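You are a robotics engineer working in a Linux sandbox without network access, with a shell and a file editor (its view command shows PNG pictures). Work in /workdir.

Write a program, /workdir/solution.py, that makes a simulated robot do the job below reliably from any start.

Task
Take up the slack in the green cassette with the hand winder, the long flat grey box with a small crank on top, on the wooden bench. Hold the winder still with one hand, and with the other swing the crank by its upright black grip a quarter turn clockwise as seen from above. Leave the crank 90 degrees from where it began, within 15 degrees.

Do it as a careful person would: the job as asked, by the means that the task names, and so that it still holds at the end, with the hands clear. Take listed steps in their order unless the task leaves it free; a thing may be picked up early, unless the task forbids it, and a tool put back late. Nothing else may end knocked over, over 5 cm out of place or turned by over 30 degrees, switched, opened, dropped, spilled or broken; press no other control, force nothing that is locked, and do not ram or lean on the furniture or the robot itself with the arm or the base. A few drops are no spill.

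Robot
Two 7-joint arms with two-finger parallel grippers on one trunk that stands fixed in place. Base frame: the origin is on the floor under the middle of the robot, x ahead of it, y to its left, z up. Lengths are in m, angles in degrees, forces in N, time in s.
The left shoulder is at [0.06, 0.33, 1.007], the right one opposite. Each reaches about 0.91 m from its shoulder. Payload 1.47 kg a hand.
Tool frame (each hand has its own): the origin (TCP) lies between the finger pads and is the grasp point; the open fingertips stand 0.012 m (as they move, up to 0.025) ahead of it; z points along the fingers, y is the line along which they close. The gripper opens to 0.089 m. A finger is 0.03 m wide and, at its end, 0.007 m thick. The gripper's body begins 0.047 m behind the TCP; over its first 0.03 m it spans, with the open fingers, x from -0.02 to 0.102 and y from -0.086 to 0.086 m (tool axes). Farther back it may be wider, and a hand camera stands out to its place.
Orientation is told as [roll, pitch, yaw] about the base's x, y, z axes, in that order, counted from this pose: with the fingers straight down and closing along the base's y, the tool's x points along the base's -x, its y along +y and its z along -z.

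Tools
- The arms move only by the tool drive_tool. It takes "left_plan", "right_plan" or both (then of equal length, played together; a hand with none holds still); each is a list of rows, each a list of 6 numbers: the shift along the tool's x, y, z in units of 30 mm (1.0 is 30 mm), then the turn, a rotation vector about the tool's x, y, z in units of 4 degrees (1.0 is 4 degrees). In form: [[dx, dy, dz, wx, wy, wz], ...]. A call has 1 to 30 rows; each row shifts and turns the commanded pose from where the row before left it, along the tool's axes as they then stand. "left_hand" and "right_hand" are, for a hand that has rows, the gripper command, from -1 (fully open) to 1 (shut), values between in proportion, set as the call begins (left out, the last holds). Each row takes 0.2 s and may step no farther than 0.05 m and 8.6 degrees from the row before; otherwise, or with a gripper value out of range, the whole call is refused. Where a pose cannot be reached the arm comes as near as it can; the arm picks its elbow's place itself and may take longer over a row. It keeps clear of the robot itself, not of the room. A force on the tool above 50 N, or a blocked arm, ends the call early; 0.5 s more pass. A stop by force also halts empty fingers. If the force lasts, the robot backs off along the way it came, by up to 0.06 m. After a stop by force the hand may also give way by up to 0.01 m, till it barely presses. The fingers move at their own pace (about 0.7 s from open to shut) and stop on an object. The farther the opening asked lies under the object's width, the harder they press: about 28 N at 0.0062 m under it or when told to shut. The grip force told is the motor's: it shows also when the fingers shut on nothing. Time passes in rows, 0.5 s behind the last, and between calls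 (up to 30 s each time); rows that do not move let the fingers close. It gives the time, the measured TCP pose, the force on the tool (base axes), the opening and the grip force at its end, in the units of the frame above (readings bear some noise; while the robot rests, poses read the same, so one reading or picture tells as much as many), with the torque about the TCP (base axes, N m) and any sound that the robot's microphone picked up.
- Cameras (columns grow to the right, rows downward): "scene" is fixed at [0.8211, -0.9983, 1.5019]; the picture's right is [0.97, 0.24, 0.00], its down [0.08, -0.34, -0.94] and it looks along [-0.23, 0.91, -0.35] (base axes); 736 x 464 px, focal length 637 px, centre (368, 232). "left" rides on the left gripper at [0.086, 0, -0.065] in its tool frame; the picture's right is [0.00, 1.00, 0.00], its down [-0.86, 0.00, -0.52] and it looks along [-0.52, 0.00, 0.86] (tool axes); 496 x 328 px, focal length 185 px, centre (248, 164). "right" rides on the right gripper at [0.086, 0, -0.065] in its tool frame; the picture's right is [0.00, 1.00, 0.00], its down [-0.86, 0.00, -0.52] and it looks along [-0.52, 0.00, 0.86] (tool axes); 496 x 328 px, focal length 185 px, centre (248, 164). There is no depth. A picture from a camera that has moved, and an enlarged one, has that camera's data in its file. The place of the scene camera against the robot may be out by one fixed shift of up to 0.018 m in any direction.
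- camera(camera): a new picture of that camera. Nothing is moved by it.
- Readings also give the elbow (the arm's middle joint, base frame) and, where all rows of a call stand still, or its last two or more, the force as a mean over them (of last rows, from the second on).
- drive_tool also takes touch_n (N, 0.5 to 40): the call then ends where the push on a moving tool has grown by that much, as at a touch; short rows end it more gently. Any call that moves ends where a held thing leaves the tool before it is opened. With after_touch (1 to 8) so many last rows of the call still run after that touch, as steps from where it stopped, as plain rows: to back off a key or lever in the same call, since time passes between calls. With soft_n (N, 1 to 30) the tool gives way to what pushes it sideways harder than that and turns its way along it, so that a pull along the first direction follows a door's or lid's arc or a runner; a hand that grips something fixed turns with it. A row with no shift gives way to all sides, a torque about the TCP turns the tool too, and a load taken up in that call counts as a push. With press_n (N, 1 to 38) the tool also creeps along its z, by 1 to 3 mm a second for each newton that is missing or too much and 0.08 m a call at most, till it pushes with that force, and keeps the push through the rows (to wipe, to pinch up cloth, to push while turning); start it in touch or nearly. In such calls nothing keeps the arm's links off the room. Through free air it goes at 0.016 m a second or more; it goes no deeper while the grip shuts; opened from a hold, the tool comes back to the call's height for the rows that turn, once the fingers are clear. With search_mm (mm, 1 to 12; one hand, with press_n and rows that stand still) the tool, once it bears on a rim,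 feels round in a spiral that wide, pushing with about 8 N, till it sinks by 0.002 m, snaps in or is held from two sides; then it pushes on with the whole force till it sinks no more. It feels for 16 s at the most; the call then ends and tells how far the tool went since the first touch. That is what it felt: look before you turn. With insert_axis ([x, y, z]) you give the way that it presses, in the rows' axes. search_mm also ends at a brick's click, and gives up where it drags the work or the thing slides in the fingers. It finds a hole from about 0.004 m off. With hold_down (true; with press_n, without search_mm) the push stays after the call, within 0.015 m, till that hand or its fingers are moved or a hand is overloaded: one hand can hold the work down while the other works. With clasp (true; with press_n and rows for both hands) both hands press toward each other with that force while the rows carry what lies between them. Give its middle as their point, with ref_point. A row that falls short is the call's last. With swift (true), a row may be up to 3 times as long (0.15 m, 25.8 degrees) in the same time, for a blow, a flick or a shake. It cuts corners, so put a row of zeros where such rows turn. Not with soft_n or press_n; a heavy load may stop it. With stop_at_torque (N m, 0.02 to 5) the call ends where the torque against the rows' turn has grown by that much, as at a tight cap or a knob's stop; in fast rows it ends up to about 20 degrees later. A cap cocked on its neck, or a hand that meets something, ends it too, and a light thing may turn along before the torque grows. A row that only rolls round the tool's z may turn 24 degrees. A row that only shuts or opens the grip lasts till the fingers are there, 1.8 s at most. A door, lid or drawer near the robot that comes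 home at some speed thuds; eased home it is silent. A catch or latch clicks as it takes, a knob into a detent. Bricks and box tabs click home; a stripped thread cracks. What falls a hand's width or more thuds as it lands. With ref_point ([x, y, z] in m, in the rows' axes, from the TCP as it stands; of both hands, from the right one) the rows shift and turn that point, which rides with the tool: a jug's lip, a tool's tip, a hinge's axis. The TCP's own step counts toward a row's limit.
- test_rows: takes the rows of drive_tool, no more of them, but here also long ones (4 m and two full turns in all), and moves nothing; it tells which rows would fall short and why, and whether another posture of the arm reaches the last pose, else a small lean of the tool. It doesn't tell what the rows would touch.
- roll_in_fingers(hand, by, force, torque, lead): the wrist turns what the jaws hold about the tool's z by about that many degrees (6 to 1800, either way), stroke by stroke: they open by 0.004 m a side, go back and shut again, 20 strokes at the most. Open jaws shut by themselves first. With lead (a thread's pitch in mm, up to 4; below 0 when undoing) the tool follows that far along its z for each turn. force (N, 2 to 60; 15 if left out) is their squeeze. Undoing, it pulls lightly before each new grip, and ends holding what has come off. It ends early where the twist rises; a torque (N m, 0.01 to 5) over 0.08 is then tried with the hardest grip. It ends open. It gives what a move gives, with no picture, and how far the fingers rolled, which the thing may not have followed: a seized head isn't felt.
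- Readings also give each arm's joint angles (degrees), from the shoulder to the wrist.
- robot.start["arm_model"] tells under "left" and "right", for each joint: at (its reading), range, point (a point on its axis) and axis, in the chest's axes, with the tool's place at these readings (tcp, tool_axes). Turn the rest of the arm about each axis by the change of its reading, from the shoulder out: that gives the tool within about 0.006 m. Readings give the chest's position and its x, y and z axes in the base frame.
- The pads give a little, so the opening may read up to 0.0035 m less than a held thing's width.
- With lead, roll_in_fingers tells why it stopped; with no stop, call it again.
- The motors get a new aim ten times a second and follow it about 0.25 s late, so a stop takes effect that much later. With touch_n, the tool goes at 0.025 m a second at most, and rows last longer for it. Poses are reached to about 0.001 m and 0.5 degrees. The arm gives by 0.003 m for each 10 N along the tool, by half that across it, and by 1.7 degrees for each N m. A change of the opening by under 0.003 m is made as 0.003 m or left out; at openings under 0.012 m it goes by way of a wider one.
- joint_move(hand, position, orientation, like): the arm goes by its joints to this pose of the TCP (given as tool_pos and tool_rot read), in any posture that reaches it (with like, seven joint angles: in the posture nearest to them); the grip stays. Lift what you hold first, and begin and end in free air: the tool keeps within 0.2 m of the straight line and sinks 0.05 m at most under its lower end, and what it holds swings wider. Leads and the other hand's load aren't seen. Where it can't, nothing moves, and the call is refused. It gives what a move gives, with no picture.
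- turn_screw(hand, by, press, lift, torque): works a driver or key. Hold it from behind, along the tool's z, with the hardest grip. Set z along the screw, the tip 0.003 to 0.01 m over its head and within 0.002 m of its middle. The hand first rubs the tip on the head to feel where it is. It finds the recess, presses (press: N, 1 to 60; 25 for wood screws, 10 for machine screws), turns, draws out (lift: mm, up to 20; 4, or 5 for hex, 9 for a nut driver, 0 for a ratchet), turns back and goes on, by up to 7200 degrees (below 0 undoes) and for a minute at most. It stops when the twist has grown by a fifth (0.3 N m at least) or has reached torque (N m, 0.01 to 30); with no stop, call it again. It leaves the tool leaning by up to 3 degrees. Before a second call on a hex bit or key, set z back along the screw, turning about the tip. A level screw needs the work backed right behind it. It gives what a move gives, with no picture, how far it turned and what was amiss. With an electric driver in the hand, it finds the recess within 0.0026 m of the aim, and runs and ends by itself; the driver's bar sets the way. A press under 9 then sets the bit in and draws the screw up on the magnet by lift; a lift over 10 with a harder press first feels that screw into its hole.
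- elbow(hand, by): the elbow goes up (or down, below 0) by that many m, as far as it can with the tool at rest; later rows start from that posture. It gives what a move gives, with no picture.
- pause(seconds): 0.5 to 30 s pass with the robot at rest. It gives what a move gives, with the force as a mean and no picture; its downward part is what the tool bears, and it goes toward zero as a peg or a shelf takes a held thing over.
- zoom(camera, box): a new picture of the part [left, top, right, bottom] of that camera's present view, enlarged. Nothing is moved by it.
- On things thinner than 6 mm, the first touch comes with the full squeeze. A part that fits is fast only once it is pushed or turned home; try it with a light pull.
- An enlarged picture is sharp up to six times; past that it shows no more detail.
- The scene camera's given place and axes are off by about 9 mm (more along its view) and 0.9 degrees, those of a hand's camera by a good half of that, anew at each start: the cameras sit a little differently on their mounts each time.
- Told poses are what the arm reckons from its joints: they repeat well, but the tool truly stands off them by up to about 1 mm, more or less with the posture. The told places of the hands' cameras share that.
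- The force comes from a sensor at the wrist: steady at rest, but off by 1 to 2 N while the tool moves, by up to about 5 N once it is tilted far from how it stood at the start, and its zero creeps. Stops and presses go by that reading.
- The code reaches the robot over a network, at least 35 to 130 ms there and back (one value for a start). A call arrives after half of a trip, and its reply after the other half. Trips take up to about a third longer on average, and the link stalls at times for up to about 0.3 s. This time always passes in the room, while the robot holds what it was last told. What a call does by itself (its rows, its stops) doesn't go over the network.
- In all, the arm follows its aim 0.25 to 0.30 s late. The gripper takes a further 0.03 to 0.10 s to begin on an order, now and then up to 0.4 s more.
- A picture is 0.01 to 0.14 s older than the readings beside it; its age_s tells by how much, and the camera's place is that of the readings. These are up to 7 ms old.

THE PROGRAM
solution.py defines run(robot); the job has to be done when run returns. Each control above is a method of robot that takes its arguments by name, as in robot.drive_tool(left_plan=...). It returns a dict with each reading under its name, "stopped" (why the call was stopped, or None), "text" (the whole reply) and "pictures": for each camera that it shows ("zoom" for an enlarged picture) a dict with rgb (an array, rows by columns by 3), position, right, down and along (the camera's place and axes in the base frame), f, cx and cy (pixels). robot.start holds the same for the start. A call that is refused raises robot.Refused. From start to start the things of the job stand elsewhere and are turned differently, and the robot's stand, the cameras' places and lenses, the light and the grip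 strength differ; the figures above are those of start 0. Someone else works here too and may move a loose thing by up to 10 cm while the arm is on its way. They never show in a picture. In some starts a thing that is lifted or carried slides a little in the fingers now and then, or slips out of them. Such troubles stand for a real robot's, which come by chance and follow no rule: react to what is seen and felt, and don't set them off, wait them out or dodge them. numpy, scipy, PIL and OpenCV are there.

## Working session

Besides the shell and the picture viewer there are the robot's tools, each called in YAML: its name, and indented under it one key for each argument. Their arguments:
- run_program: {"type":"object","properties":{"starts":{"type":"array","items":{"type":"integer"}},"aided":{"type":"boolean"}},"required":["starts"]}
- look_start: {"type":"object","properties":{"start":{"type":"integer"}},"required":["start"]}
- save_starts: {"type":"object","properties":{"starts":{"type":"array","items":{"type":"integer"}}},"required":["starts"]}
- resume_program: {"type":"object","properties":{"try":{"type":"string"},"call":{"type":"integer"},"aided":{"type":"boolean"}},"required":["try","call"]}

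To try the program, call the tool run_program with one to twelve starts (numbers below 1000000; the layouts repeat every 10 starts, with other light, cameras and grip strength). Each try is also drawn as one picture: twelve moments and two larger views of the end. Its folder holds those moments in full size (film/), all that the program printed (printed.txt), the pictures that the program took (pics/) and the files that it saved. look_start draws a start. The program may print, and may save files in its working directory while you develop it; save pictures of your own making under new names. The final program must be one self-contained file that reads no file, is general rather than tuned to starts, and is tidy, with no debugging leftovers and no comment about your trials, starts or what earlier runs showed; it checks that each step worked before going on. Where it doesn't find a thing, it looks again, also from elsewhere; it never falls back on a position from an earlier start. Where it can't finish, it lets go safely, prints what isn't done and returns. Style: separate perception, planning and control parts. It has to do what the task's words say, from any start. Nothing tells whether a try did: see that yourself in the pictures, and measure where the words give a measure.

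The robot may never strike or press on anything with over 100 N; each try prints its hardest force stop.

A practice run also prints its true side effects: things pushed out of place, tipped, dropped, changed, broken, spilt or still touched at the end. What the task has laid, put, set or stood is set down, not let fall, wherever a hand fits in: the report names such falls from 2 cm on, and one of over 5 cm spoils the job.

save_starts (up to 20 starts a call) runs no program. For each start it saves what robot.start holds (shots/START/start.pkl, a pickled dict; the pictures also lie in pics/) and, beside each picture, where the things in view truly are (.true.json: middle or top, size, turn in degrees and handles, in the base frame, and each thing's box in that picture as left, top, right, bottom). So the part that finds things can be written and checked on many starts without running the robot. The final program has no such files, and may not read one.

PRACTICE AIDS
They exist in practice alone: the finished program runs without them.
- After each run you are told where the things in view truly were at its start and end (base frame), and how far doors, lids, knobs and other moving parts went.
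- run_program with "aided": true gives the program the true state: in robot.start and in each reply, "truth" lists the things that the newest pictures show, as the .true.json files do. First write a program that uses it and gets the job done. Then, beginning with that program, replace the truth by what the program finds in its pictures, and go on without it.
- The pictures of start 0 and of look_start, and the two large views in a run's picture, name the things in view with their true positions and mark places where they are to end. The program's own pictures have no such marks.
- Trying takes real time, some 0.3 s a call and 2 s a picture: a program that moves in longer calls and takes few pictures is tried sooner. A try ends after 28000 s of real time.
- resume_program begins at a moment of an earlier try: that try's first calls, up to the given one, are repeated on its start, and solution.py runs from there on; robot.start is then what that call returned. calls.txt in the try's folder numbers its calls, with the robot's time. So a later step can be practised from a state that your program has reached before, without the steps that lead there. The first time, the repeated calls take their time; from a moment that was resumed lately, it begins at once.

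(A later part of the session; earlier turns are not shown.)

View /workdir/runs/022_start114/film.png

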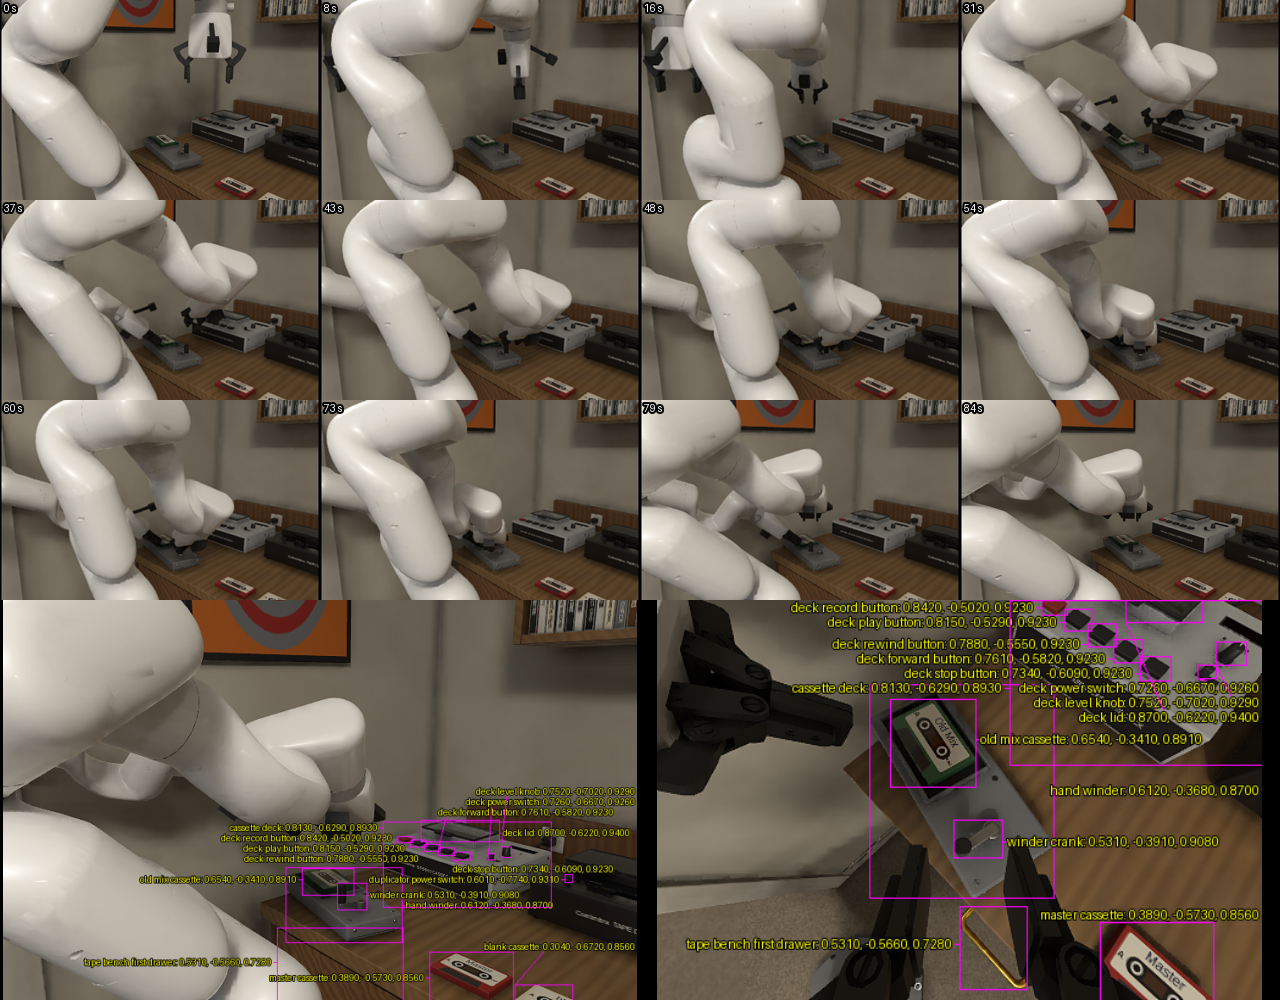

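View /workdir/runs/022_start110/film.png

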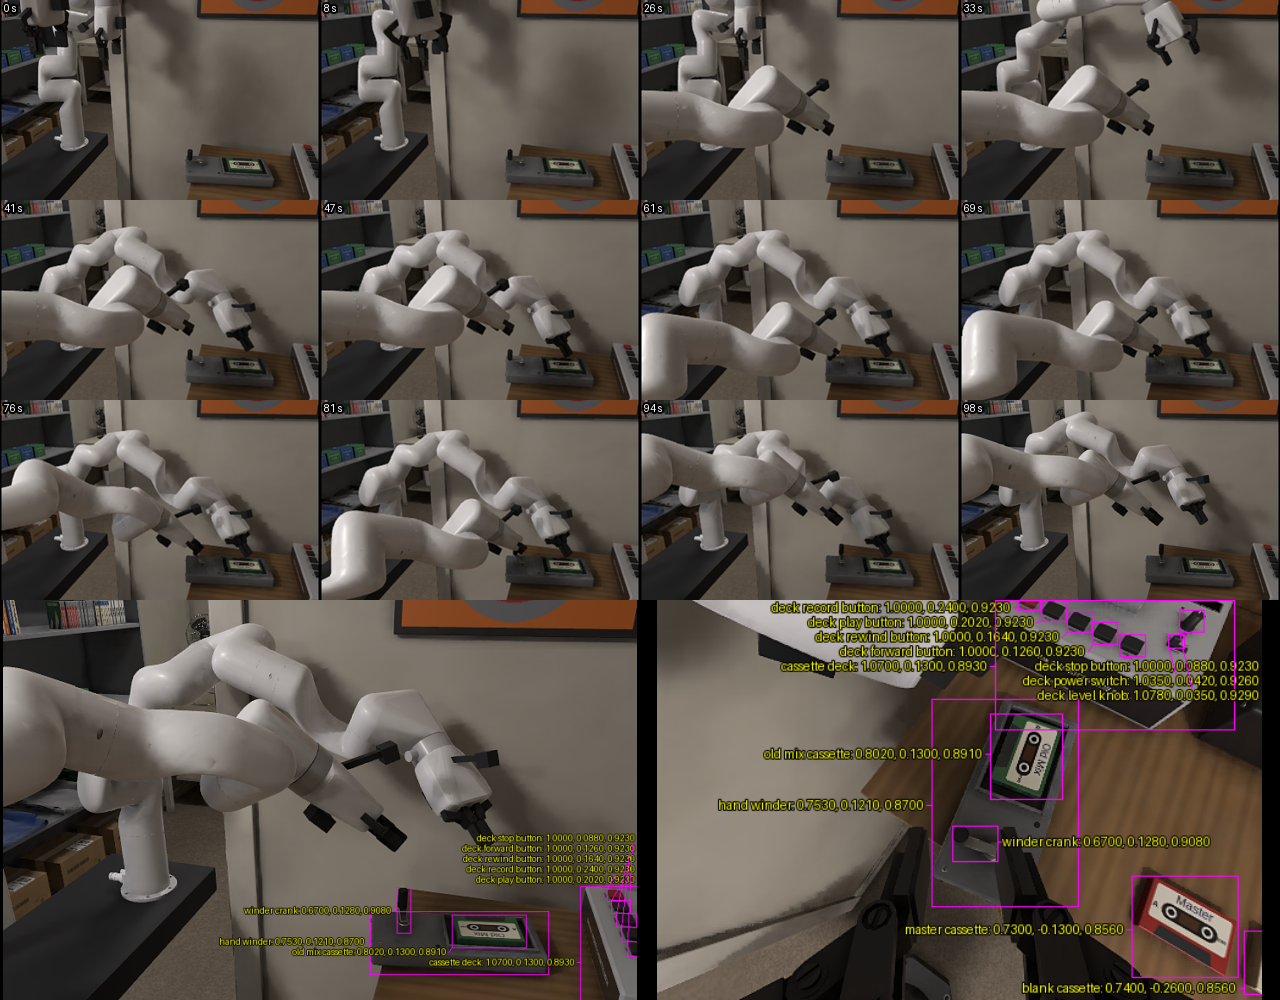

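run_program:
  starts: [48210,730561,9152,365843,27714,581905,6436,912377,154028,83699]

```text
start 48210: the program ran to its end; ended at 93 s after 47 calls; force stops 0; side effects: none; picture: runs/023_start48210/film.png
truly, at the start (base frame, m): hand winder middle [0.753, 0.121, 0.87], turned -170.0 degrees; winder crank middle [0.653, 0.103, 0.908], turned to 0.0 degrees (shut 0.0, open 360.0)
truly, at the end (base frame, m): hand winder middle [0.753, 0.121, 0.87], turned -169.0 degrees; winder crank middle [0.67, 0.128, 0.908], turned to 88.8 degrees (shut 0.0, open 360.0); old mix cassette middle [0.802, 0.13, 0.891], turned -169.0 degrees; deck play button middle [1.0, 0.202, 0.923], slid to -0.0 (shut 0.0, open 0.003); deck record button middle [1.0, 0.24, 0.923], slid to -0.0 (shut 0.0, open 0.003); deck rewind button middle [1.0, 0.164, 0.923], slid to -0.0 (shut 0.0, open 0.003); deck forward button middle [1.0, 0.126, 0.923], slid to -0.0 (shut 0.0, open 0.003); deck stop button middle [1.0, 0.088, 0.923], slid to -0.0 (shut 0.0, open 0.003); deck power switch middle [1.035, 0.042, 0.926], slid to 0.0 (shut 0.0, open 0.014); master cassette middle [0.73, -0.13, 0.856], turned -88.0 degrees; cassette deck middle [1.07, 0.13, 0.893], turned -90.0 degrees; deck lid middle [1.105, 0.175, 0.94], turned to -0.0 degrees (shut 0.0, open 100.0); deck level knob middle [1.078, 0.035, 0.929], turned to 135.0 degrees (shut 0.0, open 270.0); duplicator power switch middle [1.022, -0.123, 0.931], slid to 0.0 (shut 0.0, open 0.014); blank cassette middle [0.74, -0.26, 0.856], turned -88.0 degrees
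truly, parts that move: winder crank turns from 0 (shut) to 360 (open) degrees: 0 at the start, 0 to 88.8 on the way, 88.8 at the end; deck stop button slides from 0 (shut) to 3 (open) mm: -0 at the start, -0 to -0 on the way, -0 at the end; deck forward button slides from 0 (shut) to 3 (open) mm: -0 at the start, -0 to -0 on the way, -0 at the end; deck rewind button slides from 0 (shut) to 3 (open) mm: -0 at the start, -0 to -0 on the way, -0 at the end; deck play button slides from 0 (shut) to 3 (open) mm: -0 at the start, -0 to -0 on the way, -0 at the end; deck record button slides from 0 (shut) to 3 (open) mm: -0 at the start, -0 to -0 on the way, -0 at the end; deck power switch slides from 0 (shut) to 14 (open) mm: 0 at the start, 0 to 0 on the way, 0 at the end; tape bench first drawer slides from 0 (shut) to 360 (open) mm: 0 at the start, 0 to 0 on the way, 0 at the end
Done: the crank stands 90 degrees clockwise of where it began.

start 730561: the program ran to its end; ended at 84 s after 43 calls; force stops 0; side effects: none; picture: runs/023_start730561/film.png
truly, at the start (base frame, m): hand winder middle [0.843, 0.122, 0.87], turned -73.0 degrees; winder crank middle [0.872, 0.024, 0.908], turned to -0.0 degrees (shut 0.0, open 360.0)
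truly, at the end (base frame, m): hand winder middle [0.843, 0.122, 0.87], turned -73.0 degrees; winder crank middle [0.846, 0.039, 0.908], turned to 90.2 degrees (shut 0.0, open 360.0); old mix cassette middle [0.829, 0.17, 0.891], turned -73.0 degrees; deck stop button middle [1.0, 0.088, 0.923], slid to -0.0 (shut 0.0, open 0.003); master cassette middle [0.73, -0.13, 0.856], turned -88.0 degrees; deck forward button middle [1.0, 0.126, 0.923], slid to -0.0 (shut 0.0, open 0.003); deck power switch middle [1.035, 0.042, 0.926], slid to 0.0 (shut 0.0, open 0.014); deck rewind button middle [1.0, 0.164, 0.923], slid to -0.0 (shut 0.0, open 0.003); deck play button middle [1.0, 0.202, 0.923], slid to -0.0 (shut 0.0, open 0.003); deck record button middle [1.0, 0.24, 0.923], slid to -0.0 (shut 0.0, open 0.003); duplicator power switch middle [1.022, -0.123, 0.931], slid to 0.0 (shut 0.0, open 0.014); deck level knob middle [1.078, 0.035, 0.929], turned to 135.0 degrees (shut 0.0, open 270.0); tape bench first drawer middle [0.826, -0.025, 0.728], slid to 0.0 (shut 0.0, open 0.36); cassette deck middle [1.07, 0.13, 0.893], turned -90.0 degrees; blank cassette middle [0.74, -0.26, 0.856], turned -88.0 degrees; deck lid middle [1.105, 0.175, 0.94], turned to -0.0 degrees (shut 0.0, open 100.0)
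truly, parts that move: winder crank turns from 0 (shut) to 360 (open) degrees: -0 at the start, -0.3 to 90.2 on the way, 90.2 at the end; deck stop button slides from 0 (shut) to 3 (open) mm: -0 at the start, -0 to -0 on the way, -0 at the end; deck forward button slides from 0 (shut) to 3 (open) mm: -0 at the start, -0 to -0 on the way, -0 at the end; deck rewind button slides from 0 (shut) to 3 (open) mm: -0 at the start, -0 to -0 on the way, -0 at the end; deck play button slides from 0 (shut) to 3 (open) mm: -0 at the start, -0 to -0 on the way, -0 at the end; deck power switch slides from 0 (shut) to 14 (open) mm: 0 at the start, 0 to 0 on the way, 0 at the end; deck record button slides from 0 (shut) to 3 (open) mm: -0 at the start, -0 to -0 on the way, -0 at the end; tape bench first drawer slides from 0 (shut) to 360 (open) mm: 0 at the start, 0 to 0 on the way, 0 at the end
Done: the crank stands 90 degrees clockwise of where it began.

start 9152: the program ran to its end; ended at 88 s after 44 calls; force stops 0; side effects: none; picture: runs/023_start9152/film.png
truly, at the start (base frame, m): hand winder middle [0.717, 0.089, 0.87], turned -97.0 degrees; winder crank middle [0.705, -0.012, 0.908], turned to 0.0 degrees (shut 0.0, open 360.0)
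truly, at the end (base frame, m): hand winder middle [0.717, 0.089, 0.87], turned -97.0 degrees; winder crank middle [0.685, 0.012, 0.908], turned to 90.0 degrees (shut 0.0, open 360.0); old mix cassette middle [0.723, 0.139, 0.891], turned -97.0 degrees; master cassette middle [0.73, -0.13, 0.856], turned -88.0 degrees; deck play button middle [1.0, 0.202, 0.923], slid to -0.0 (shut 0.0, open 0.003); deck record button middle [1.0, 0.24, 0.923], slid to -0.0 (shut 0.0, open 0.003); blank cassette middle [0.74, -0.26, 0.856], turned -88.0 degrees; cassette deck middle [1.07, 0.13, 0.893], turned -90.0 degrees; tape bench first drawer middle [0.826, -0.025, 0.728], slid to 0.0 (shut 0.0, open 0.36); duplicator power switch middle [1.022, -0.123, 0.931], slid to 0.0 (shut 0.0, open 0.014)
truly, parts that move: winder crank turns from 0 (shut) to 360 (open) degrees: 0 at the start, -1.9 to 90 on the way, 90 at the end; deck stop button slides from 0 (shut) to 3 (open) mm: -0 at the start, -0 to -0 on the way, -0 at the end; deck forward button slides from 0 (shut) to 3 (open) mm: -0 at the start, -0 to -0 on the way, -0 at the end; deck rewind button slides from 0 (shut) to 3 (open) mm: -0 at the start, -0 to -0 on the way, -0 at the end; deck play button slides from 0 (shut) to 3 (open) mm: -0 at the start, -0 to -0 on the way, -0 at the end; tape bench first drawer slides from 0 (shut) to 360 (open) mm: 0 at the start, 0 to 0 on the way, 0 at the end; deck record button slides from 0 (shut) to 3 (open) mm: -0 at the start, -0 to -0 on the way, -0 at the end; deck lid turns from 0 (shut) to 100 (open) degrees: -0 at the start, -0 to -0 on the way, -0 at the end
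Done: the crank stands 91 degrees clockwise of where it began.

start 365843: the program ran to its end; ended at 87 s after 44 calls; force stops 0; side effects: none; picture: runs/023_start365843/film.png
truly, at the start (base frame, m): hand winder middle [0.782, 0.237, 0.87], turned -97.0 degrees; winder crank middle [0.769, 0.136, 0.908], turned to 0.0 degrees (shut 0.0, open 360.0)
truly, at the end (base frame, m): hand winder middle [0.782, 0.237, 0.87], turned -97.0 degrees; winder crank middle [0.75, 0.16, 0.908], turned to 88.1 degrees (shut 0.0, open 360.0); old mix cassette middle [0.788, 0.287, 0.891], turned -97.0 degrees; deck record button middle [1.0, 0.29, 0.923], slid to -0.0 (shut 0.0, open 0.003); deck play button middle [1.0, 0.252, 0.923], slid to -0.0 (shut 0.0, open 0.003); deck rewind button middle [1.0, 0.214, 0.923], slid to -0.0 (shut 0.0, open 0.003); deck forward button middle [1.0, 0.176, 0.923], slid to -0.0 (shut 0.0, open 0.003); deck stop button middle [1.0, 0.138, 0.923], slid to -0.0 (shut 0.0, open 0.003); master cassette middle [0.73, -0.08, 0.856], turned -88.0 degrees; deck lid middle [1.105, 0.225, 0.94], turned to -0.0 degrees (shut 0.0, open 100.0); deck power switch middle [1.035, 0.092, 0.926], slid to 0.0 (shut 0.0, open 0.014); cassette deck middle [1.07, 0.18, 0.893], turned -90.0 degrees; deck level knob middle [1.078, 0.085, 0.929], turned to 135.0 degrees (shut 0.0, open 270.0); tape bench first drawer middle [0.826, 0.025, 0.728], slid to 0.0 (shut 0.0, open 0.36); blank cassette middle [0.74, -0.21, 0.856], turned -88.0 degrees
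truly, parts that move: winder crank turns from 0 (shut) to 360 (open) degrees: 0 at the start, -0.1 to 88.6 on the way, 88.1 at the end; deck forward button slides from 0 (shut) to 3 (open) mm: -0 at the start, -0 to -0 on the way, -0 at the end; deck rewind button slides from 0 (shut) to 3 (open) mm: -0 at the start, -0 to -0 on the way, -0 at the end; deck play button slides from 0 (shut) to 3 (open) mm: -0 at the start, -0 to -0 on the way, -0 at the end; deck record button slides from 0 (shut) to 3 (open) mm: -0 at the start, -0 to -0 on the way, -0 at the end; tape bench first drawer slides from 0 (shut) to 360 (open) mm: 0 at the start, 0 to 0 on the way, 0 at the end; deck lid turns from 0 (shut) to 100 (open) degrees: -0 at the start, -0 to -0 on the way, -0 at the end; deck stop button slides from 0 (shut) to 3 (open) mm: -0 at the start, -0 to -0 on the way, -0 at the end
Done: the crank stands 89 degrees clockwise of where it began.

start 27714: the program ran to its end; ended at 93 s after 48 calls; force stops 0; side effects: none; picture: runs/023_start27714/film.png
truly, at the start (base frame, m): hand winder middle [0.612, -0.368, 0.87], turned -148.0 degrees; winder crank middle [0.525, -0.422, 0.908], turned to -0.0 degrees (shut 0.0, open 360.0); master cassette middle [0.389, -0.573, 0.856], turned -133.0 degrees; blank cassette middle [0.304, -0.672, 0.856], turned -133.0 degrees; old mix cassette middle [0.654, -0.342, 0.891], turned -148.0 degrees
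truly, at the end (base frame, m): hand winder middle [0.612, -0.368, 0.87], turned -148.0 degrees; winder crank middle [0.531, -0.392, 0.908], turned to 88.1 degrees (shut 0.0, open 360.0); old mix cassette middle [0.654, -0.342, 0.891], turned -148.0 degrees; master cassette middle [0.389, -0.573, 0.856], turned -133.0 degrees; deck play button middle [0.815, -0.529, 0.923], slid to -0.0 (shut 0.0, open 0.003); deck record button middle [0.842, -0.502, 0.923], slid to -0.0 (shut 0.0, open 0.003); deck rewind button middle [0.788, -0.555, 0.923], slid to -0.0 (shut 0.0, open 0.003); deck forward button middle [0.761, -0.582, 0.923], slid to -0.0 (shut 0.0, open 0.003); deck stop button middle [0.734, -0.609, 0.923], slid to -0.0 (shut 0.0, open 0.003); tape bench first drawer middle [0.531, -0.566, 0.728], slid to 0.0 (shut 0.0, open 0.36); blank cassette middle [0.304, -0.672, 0.856], turned -133.0 degrees; deck power switch middle [0.726, -0.667, 0.926], slid to 0.0 (shut 0.0, open 0.014); cassette deck middle [0.813, -0.629, 0.893], turned -135.0 degrees; deck level knob middle [0.752, -0.702, 0.929], turned to 135.0 degrees (shut 0.0, open 270.0); deck lid middle [0.87, -0.622, 0.94], turned to -0.0 degrees (shut 0.0, open 100.0)
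truly, parts that move: winder crank turns from 0 (shut) to 360 (open) degrees: -0 at the start, -0.5 to 88.2 on the way, 88.1 at the end; deck stop button slides from 0 (shut) to 3 (open) mm: -0 at the start, -0 to -0 on the way, -0 at the end; deck forward button slides from 0 (shut) to 3 (open) mm: -0 at the start, -0 to -0 on the way, -0 at the end; deck rewind button slides from 0 (shut) to 3 (open) mm: -0 at the start, -0 to -0 on the way, -0 at the end; duplicator power switch slides from 0 (shut) to 14 (open) mm: 0 at the start, 0 to 0 on the way, 0 at the end; tape bench first drawer slides from 0 (shut) to 360 (open) mm: 0 at the start, 0 to 0 on the way, 0 at the end; deck play button slides from 0 (shut) to 3 (open) mm: -0 at the start, -0 to -0 on the way, -0 at the end; deck record button slides from 0 (shut) to 3 (open) mm: -0 at the start, -0 to -0 on the way, -0 at the end
Done: the crank stands 89 degrees clockwise of where it began.

start 581905: the program ran to its end; ended at 91 s after 43 calls; force stops 0; side effects: none; picture: runs/023_start581905/film.png
truly, at the start (base frame, m): hand winder middle [0.855, -0.016, 0.87], turned -94.0 degrees; winder crank middle [0.847, -0.118, 0.908], turned to 0.0 degrees (shut 0.0, open 360.0)
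truly, at the end (base frame, m): hand winder middle [0.855, -0.016, 0.87], turned -94.0 degrees; winder crank middle [0.827, -0.095, 0.908], turned to 87.5 degrees (shut 0.0, open 360.0); old mix cassette middle [0.859, 0.034, 0.891], turned -94.0 degrees; master cassette middle [0.73, -0.13, 0.856], turned -88.0 degrees; deck stop button middle [1.0, 0.088, 0.923], slid to -0.0 (shut 0.0, open 0.003); blank cassette middle [0.74, -0.26, 0.856], turned -88.0 degrees; deck forward button middle [1.0, 0.126, 0.923], slid to -0.0 (shut 0.0, open 0.003); deck rewind button middle [1.0, 0.164, 0.923], slid to -0.0 (shut 0.0, open 0.003); duplicator power switch middle [1.022, -0.123, 0.931], slid to 0.0 (shut 0.0, open 0.014); deck power switch middle [1.035, 0.042, 0.926], slid to 0.0 (shut 0.0, open 0.014); deck play button middle [1.0, 0.202, 0.923], slid to -0.0 (shut 0.0, open 0.003); tape bench first drawer middle [0.826, -0.025, 0.728], slid to 0.0 (shut 0.0, open 0.36); deck record button middle [1.0, 0.24, 0.923], slid to -0.0 (shut 0.0, open 0.003); deck level knob middle [1.078, 0.035, 0.929], turned to 135.0 degrees (shut 0.0, open 270.0); cassette deck middle [1.07, 0.13, 0.893], turned -90.0 degrees; cassette master lid middle [1.119, -0.16, 0.945], turned to -0.0 degrees (shut 0.0, open 100.0)
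truly, parts that move: winder crank turns from 0 (shut) to 360 (open) degrees: 0 at the start, -0.9 to 87.6 on the way, 87.5 at the end; deck stop button slides from 0 (shut) to 3 (open) mm: -0 at the start, -0 to -0 on the way, -0 at the end; deck power switch slides from 0 (shut) to 14 (open) mm: 0 at the start, 0 to 0 on the way, 0 at the end; deck forward button slides from 0 (shut) to 3 (open) mm: -0 at the start, -0 to -0 on the way, -0 at the end; deck rewind button slides from 0 (shut) to 3 (open) mm: -0 at the start, -0 to -0 on the way, -0 at the end; tape bench first drawer slides from 0 (shut) to 360 (open) mm: 0 at the start, 0 to 0 on the way, 0 at the end; deck play button slides from 0 (shut) to 3 (open) mm: -0 at the start, -0 to -0 on the way, -0 at the end; cassette master lid turns from 0 (shut) to 100 (open) degrees: -0 at the start, -0 to -0 on the way, -0 at the end
Done: the crank stands 90 degrees clockwise of where it began.

start 6436: the program ran to its end; ended at 99 s after 47 calls; force stops 0; side effects: none; picture: runs/023_start6436/film.png
truly, at the start (base frame, m): hand winder middle [0.811, -0.058, 0.87], turned -158.0 degrees; winder crank middle [0.716, -0.096, 0.908], turned to -0.0 degrees (shut 0.0, open 360.0); blank cassette middle [0.481, -0.353, 0.856], turned -133.0 degrees; master cassette middle [0.566, -0.254, 0.856], turned -133.0 degrees
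truly, at the end (base frame, m): hand winder middle [0.811, -0.058, 0.87], turned -158.0 degrees; winder crank middle [0.727, -0.068, 0.908], turned to 86.5 degrees (shut 0.0, open 360.0); old mix cassette middle [0.857, -0.039, 0.891], turned -158.0 degrees; master cassette middle [0.566, -0.254, 0.856], turned -133.0 degrees; deck record button middle [1.018, -0.183, 0.923], slid to -0.0 (shut 0.0, open 0.003); deck play button middle [0.991, -0.21, 0.923], slid to -0.0 (shut 0.0, open 0.003); deck rewind button middle [0.965, -0.237, 0.923], slid to -0.0 (shut 0.0, open 0.003); deck stop button middle [0.911, -0.291, 0.923], slid to -0.0 (shut 0.0, open 0.003); deck forward button middle [0.938, -0.264, 0.923], slid to -0.0 (shut 0.0, open 0.003); tape bench first drawer middle [0.708, -0.248, 0.728], slid to 0.0 (shut 0.0, open 0.36); deck power switch middle [0.903, -0.348, 0.926], slid to 0.0 (shut 0.0, open 0.014); deck level knob middle [0.929, -0.384, 0.929], turned to 135.0 degrees (shut 0.0, open 270.0); cassette deck middle [0.99, -0.311, 0.893], turned -135.0 degrees; deck lid middle [1.047, -0.304, 0.94], turned to -0.0 degrees (shut 0.0, open 100.0)
truly, parts that move: winder crank turns from 0 (shut) to 360 (open) degrees: -0 at the start, -0.4 to 86.5 on the way, 86.5 at the end; deck stop button slides from 0 (shut) to 3 (open) mm: -0 at the start, -0 to -0 on the way, -0 at the end; deck forward button slides from 0 (shut) to 3 (open) mm: -0 at the start, -0 to -0 on the way, -0 at the end; deck rewind button slides from 0 (shut) to 3 (open) mm: -0 at the start, -0 to -0 on the way, -0 at the end; deck play button slides from 0 (shut) to 3 (open) mm: -0 at the start, -0 to -0 on the way, -0 at the end; deck power switch slides from 0 (shut) to 14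 (open) mm: 0 at the start, 0 to 0 on the way, 0 at the end; deck record button slides from 0 (shut) to 3 (open) mm: -0 at the start, -0 to -0 on the way, -0 at the end; deck level knob turns from 0 (shut) to 270 (open) degrees: 135 at the start, 135 to 135 on the way, 135 at the end
Done: the crank stands 88 degrees clockwise of where it began.

start 912377: the program ran to its end; ended at 89 s after 46 calls; force stops 0; side effects: none; picture: runs/023_start912377/film.png
truly, at the start (base frame, m): hand winder middle [0.697, 0.157, 0.87], turned -85.0 degrees; winder crank middle [0.706, 0.055, 0.908], turned to -0.0 degrees (shut 0.0, open 360.0)
truly, at the end (base frame, m): hand winder middle [0.698, 0.157, 0.87], turned -84.0 degrees; winder crank middle [0.684, 0.075, 0.908], turned to 90.7 degrees (shut 0.0, open 360.0); old mix cassette middle [0.693, 0.206, 0.891], turned -84.0 degrees; master cassette middle [0.68, -0.08, 0.856], turned -88.0 degrees; cassette deck middle [1.02, 0.18, 0.893], turned -90.0 degrees; blank cassette middle [0.69, -0.21, 0.856], turned -88.0 degrees; tape bench first drawer middle [0.776, 0.025, 0.728], slid to 0.0 (shut 0.0, open 0.36); duplicator power switch middle [0.972, -0.073, 0.931], slid to 0.0 (shut 0.0, open 0.014)
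truly, parts that move: winder crank turns from 0 (shut) to 360 (open) degrees: -0 at the start, -1 to 90.9 on the way, 90.7 at the end; deck stop button slides from 0 (shut) to 3 (open) mm: -0 at the start, -0 to -0 on the way, -0 at the end; deck forward button slides from 0 (shut) to 3 (open) mm: -0 at the start, -0 to -0 on the way, -0 at the end; deck rewind button slides from 0 (shut) to 3 (open) mm: -0 at the start, -0 to -0 on the way, -0 at the end; deck record button slides from 0 (shut) to 3 (open) mm: -0 at the start, -0 to -0 on the way, -0 at the end; tape bench first drawer slides from 0 (shut) to 360 (open) mm: 0 at the start, 0 to 0 on the way, 0 at the end; deck level knob turns from 0 (shut) to 270 (open) degrees: 135 at the start, 135 to 135 on the way, 135 at the end; deck lid turns from 0 (shut) to 100 (open) degrees: -0 at the start, -0 to -0 on the way, -0 at the end
Done: the crank stands 92 degrees clockwise of where it began.

start 154028: the program ran to its end; ended at 87 s after 43 calls; force stops 0; side effects: none; picture: runs/023_start154028/film.png
truly, at the start (base frame, m): hand winder middle [0.79, 0.241, 0.87], turned -99.0 degrees; winder crank middle [0.774, 0.14, 0.908], turned to 0.0 degrees (shut 0.0, open 360.0)
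truly, at the end (base frame, m): hand winder middle [0.79, 0.241, 0.87], turned -99.0 degrees; winder crank middle [0.756, 0.164, 0.908], turned to 87.5 degrees (shut 0.0, open 360.0); old mix cassette middle [0.798, 0.29, 0.891], turned -99.0 degrees; deck record button middle [1.0, 0.29, 0.923], slid to -0.0 (shut 0.0, open 0.003); deck play button middle [1.0, 0.252, 0.923], slid to -0.0 (shut 0.0, open 0.003); deck rewind button middle [1.0, 0.214, 0.923], slid to -0.0 (shut 0.0, open 0.003); deck forward button middle [1.0, 0.176, 0.923], slid to -0.0 (shut 0.0, open 0.003); deck stop button middle [1.0, 0.138, 0.923], slid to -0.0 (shut 0.0, open 0.003); master cassette middle [0.73, -0.08, 0.856], turned -88.0 degrees; deck lid middle [1.105, 0.225, 0.94], turned to -0.0 degrees (shut 0.0, open 100.0); deck power switch middle [1.035, 0.092, 0.926], slid to 0.0 (shut 0.0, open 0.014); cassette deck middle [1.07, 0.18, 0.893], turned -90.0 degrees; deck level knob middle [1.078, 0.085, 0.929], turned to 135.0 degrees (shut 0.0, open 270.0); tape bench first drawer middle [0.826, 0.025, 0.728], slid to 0.0 (shut 0.0, open 0.36); blank cassette middle [0.74, -0.21, 0.856], turned -88.0 degrees
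truly, parts that move: winder crank turns from 0 (shut) to 360 (open) degrees: 0 at the start, -0.1 to 87.5 on the way, 87.5 at the end; deck forward button slides from 0 (shut) to 3 (open) mm: -0 at the start, -0 to -0 on the way, -0 at the end; deck rewind button slides from 0 (shut) to 3 (open) mm: -0 at the start, -0 to -0 on the way, -0 at the end; deck play button slides from 0 (shut) to 3 (open) mm: -0 at the start, -0 to -0 on the way, -0 at the end; deck record button slides from 0 (shut) to 3 (open) mm: -0 at the start, -0 to -0 on the way, -0 at the end; tape bench first drawer slides from 0 (shut) to 360 (open) mm: 0 at the start, 0 to 0 on the way, 0 at the end; deck lid turns from 0 (shut) to 100 (open) degrees: -0 at the start, -0 to -0 on the way, -0 at the end; deck stop button slides from 0 (shut) to 3 (open) mm: -0 at the start, -0 to -0 on the way, -0 at the end
Done: the crank stands 89 degrees clockwise of where it began.

start 83699: the program ran to its end; ended at 102 s after 43 calls; force stops 0; side effects: none; picture: runs/023_start83699/film.png
truly, at the start (base frame, m): hand winder middle [0.787, 0.171, 0.87], turned -75.0 degrees; winder crank middle [0.814, 0.073, 0.908], turned to -0.0 degrees (shut 0.0, open 360.0)
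truly, at the end (base frame, m): hand winder middle [0.787, 0.171, 0.87], turned -75.0 degrees; winder crank middle [0.787, 0.088, 0.908], turned to 89.5 degrees (shut 0.0, open 360.0); old mix cassette middle [0.774, 0.219, 0.891], turned -75.0 degrees; deck play button middle [1.0, 0.202, 0.923], slid to -0.0 (shut 0.0, open 0.003); deck record button middle [1.0, 0.24, 0.923], slid to -0.0 (shut 0.0, open 0.003); deck rewind button middle [1.0, 0.164, 0.923], slid to -0.0 (shut 0.0, open 0.003); deck forward button middle [1.0, 0.126, 0.923], slid to -0.0 (shut 0.0, open 0.003); deck stop button middle [1.0, 0.088, 0.923], slid to -0.0 (shut 0.0, open 0.003); master cassette middle [0.73, -0.13, 0.856], turned -88.0 degrees; deck power switch middle [1.035, 0.042, 0.926], slid to 0.0 (shut 0.0, open 0.014); cassette deck middle [1.07, 0.13, 0.893], turned -90.0 degrees; deck lid middle [1.105, 0.175, 0.94], turned to -0.0 degrees (shut 0.0, open 100.0); tape bench first drawer middle [0.826, -0.025, 0.728], slid to 0.0 (shut 0.0, open 0.36); deck level knob middle [1.078, 0.035, 0.929], turned to 135.0 degrees (shut 0.0, open 270.0); duplicator power switch middle [1.022, -0.123, 0.931], slid to 0.0 (shut 0.0, open 0.014); blank cassette middle [0.74, -0.26, 0.856], turned -88.0 degrees
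truly, parts that move: winder crank turns from 0 (shut) to 360 (open) degrees: -0 at the start, -0 to 89.5 on the way, 89.5 at the end; deck forward button slides from 0 (shut) to 3 (open) mm: -0 at the start, -0 to -0 on the way, -0 at the end; deck stop button slides from 0 (shut) to 3 (open) mm: -0 at the start, -0 to -0 on the way, -0 at the end; deck rewind button slides from 0 (shut) to 3 (open) mm: -0 at the start, -0 to -0 on the way, -0 at the end; deck play button slides from 0 (shut) to 3 (open) mm: -0 at the start, -0 to -0 on the way, -0 at the end; deck record button slides from 0 (shut) to 3 (open) mm: -0 at the start, -0 to -0 on the way, -0 at the end; tape bench first drawer slides from 0 (shut) to 360 (open) mm: 0 at the start, 0 to 0 on the way, 0 at the end; deck lid turns from 0 (shut) to 100 (open) degrees: -0 at the start, -0 to -0 on the way, -0 at the end
Done: the crank stands 91 degrees clockwise of where it began.
```

```bash
cd /workdir && cmp solution.py dev/main.py && echo same; cat runs/02[23]_*/printed.txt | sort | uniq -c
```

```text
same
      1 Done: the crank stands 88 degrees clockwise of where it began.
      4 Done: the crank stands 89 degrees clockwise of where it began.
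      7 Done: the crank stands 90 degrees clockwise of where it began.
      6 Done: the crank stands 91 degrees clockwise of where it began.
      2 Done: the crank stands 92 degrees clockwise of where it began.
```

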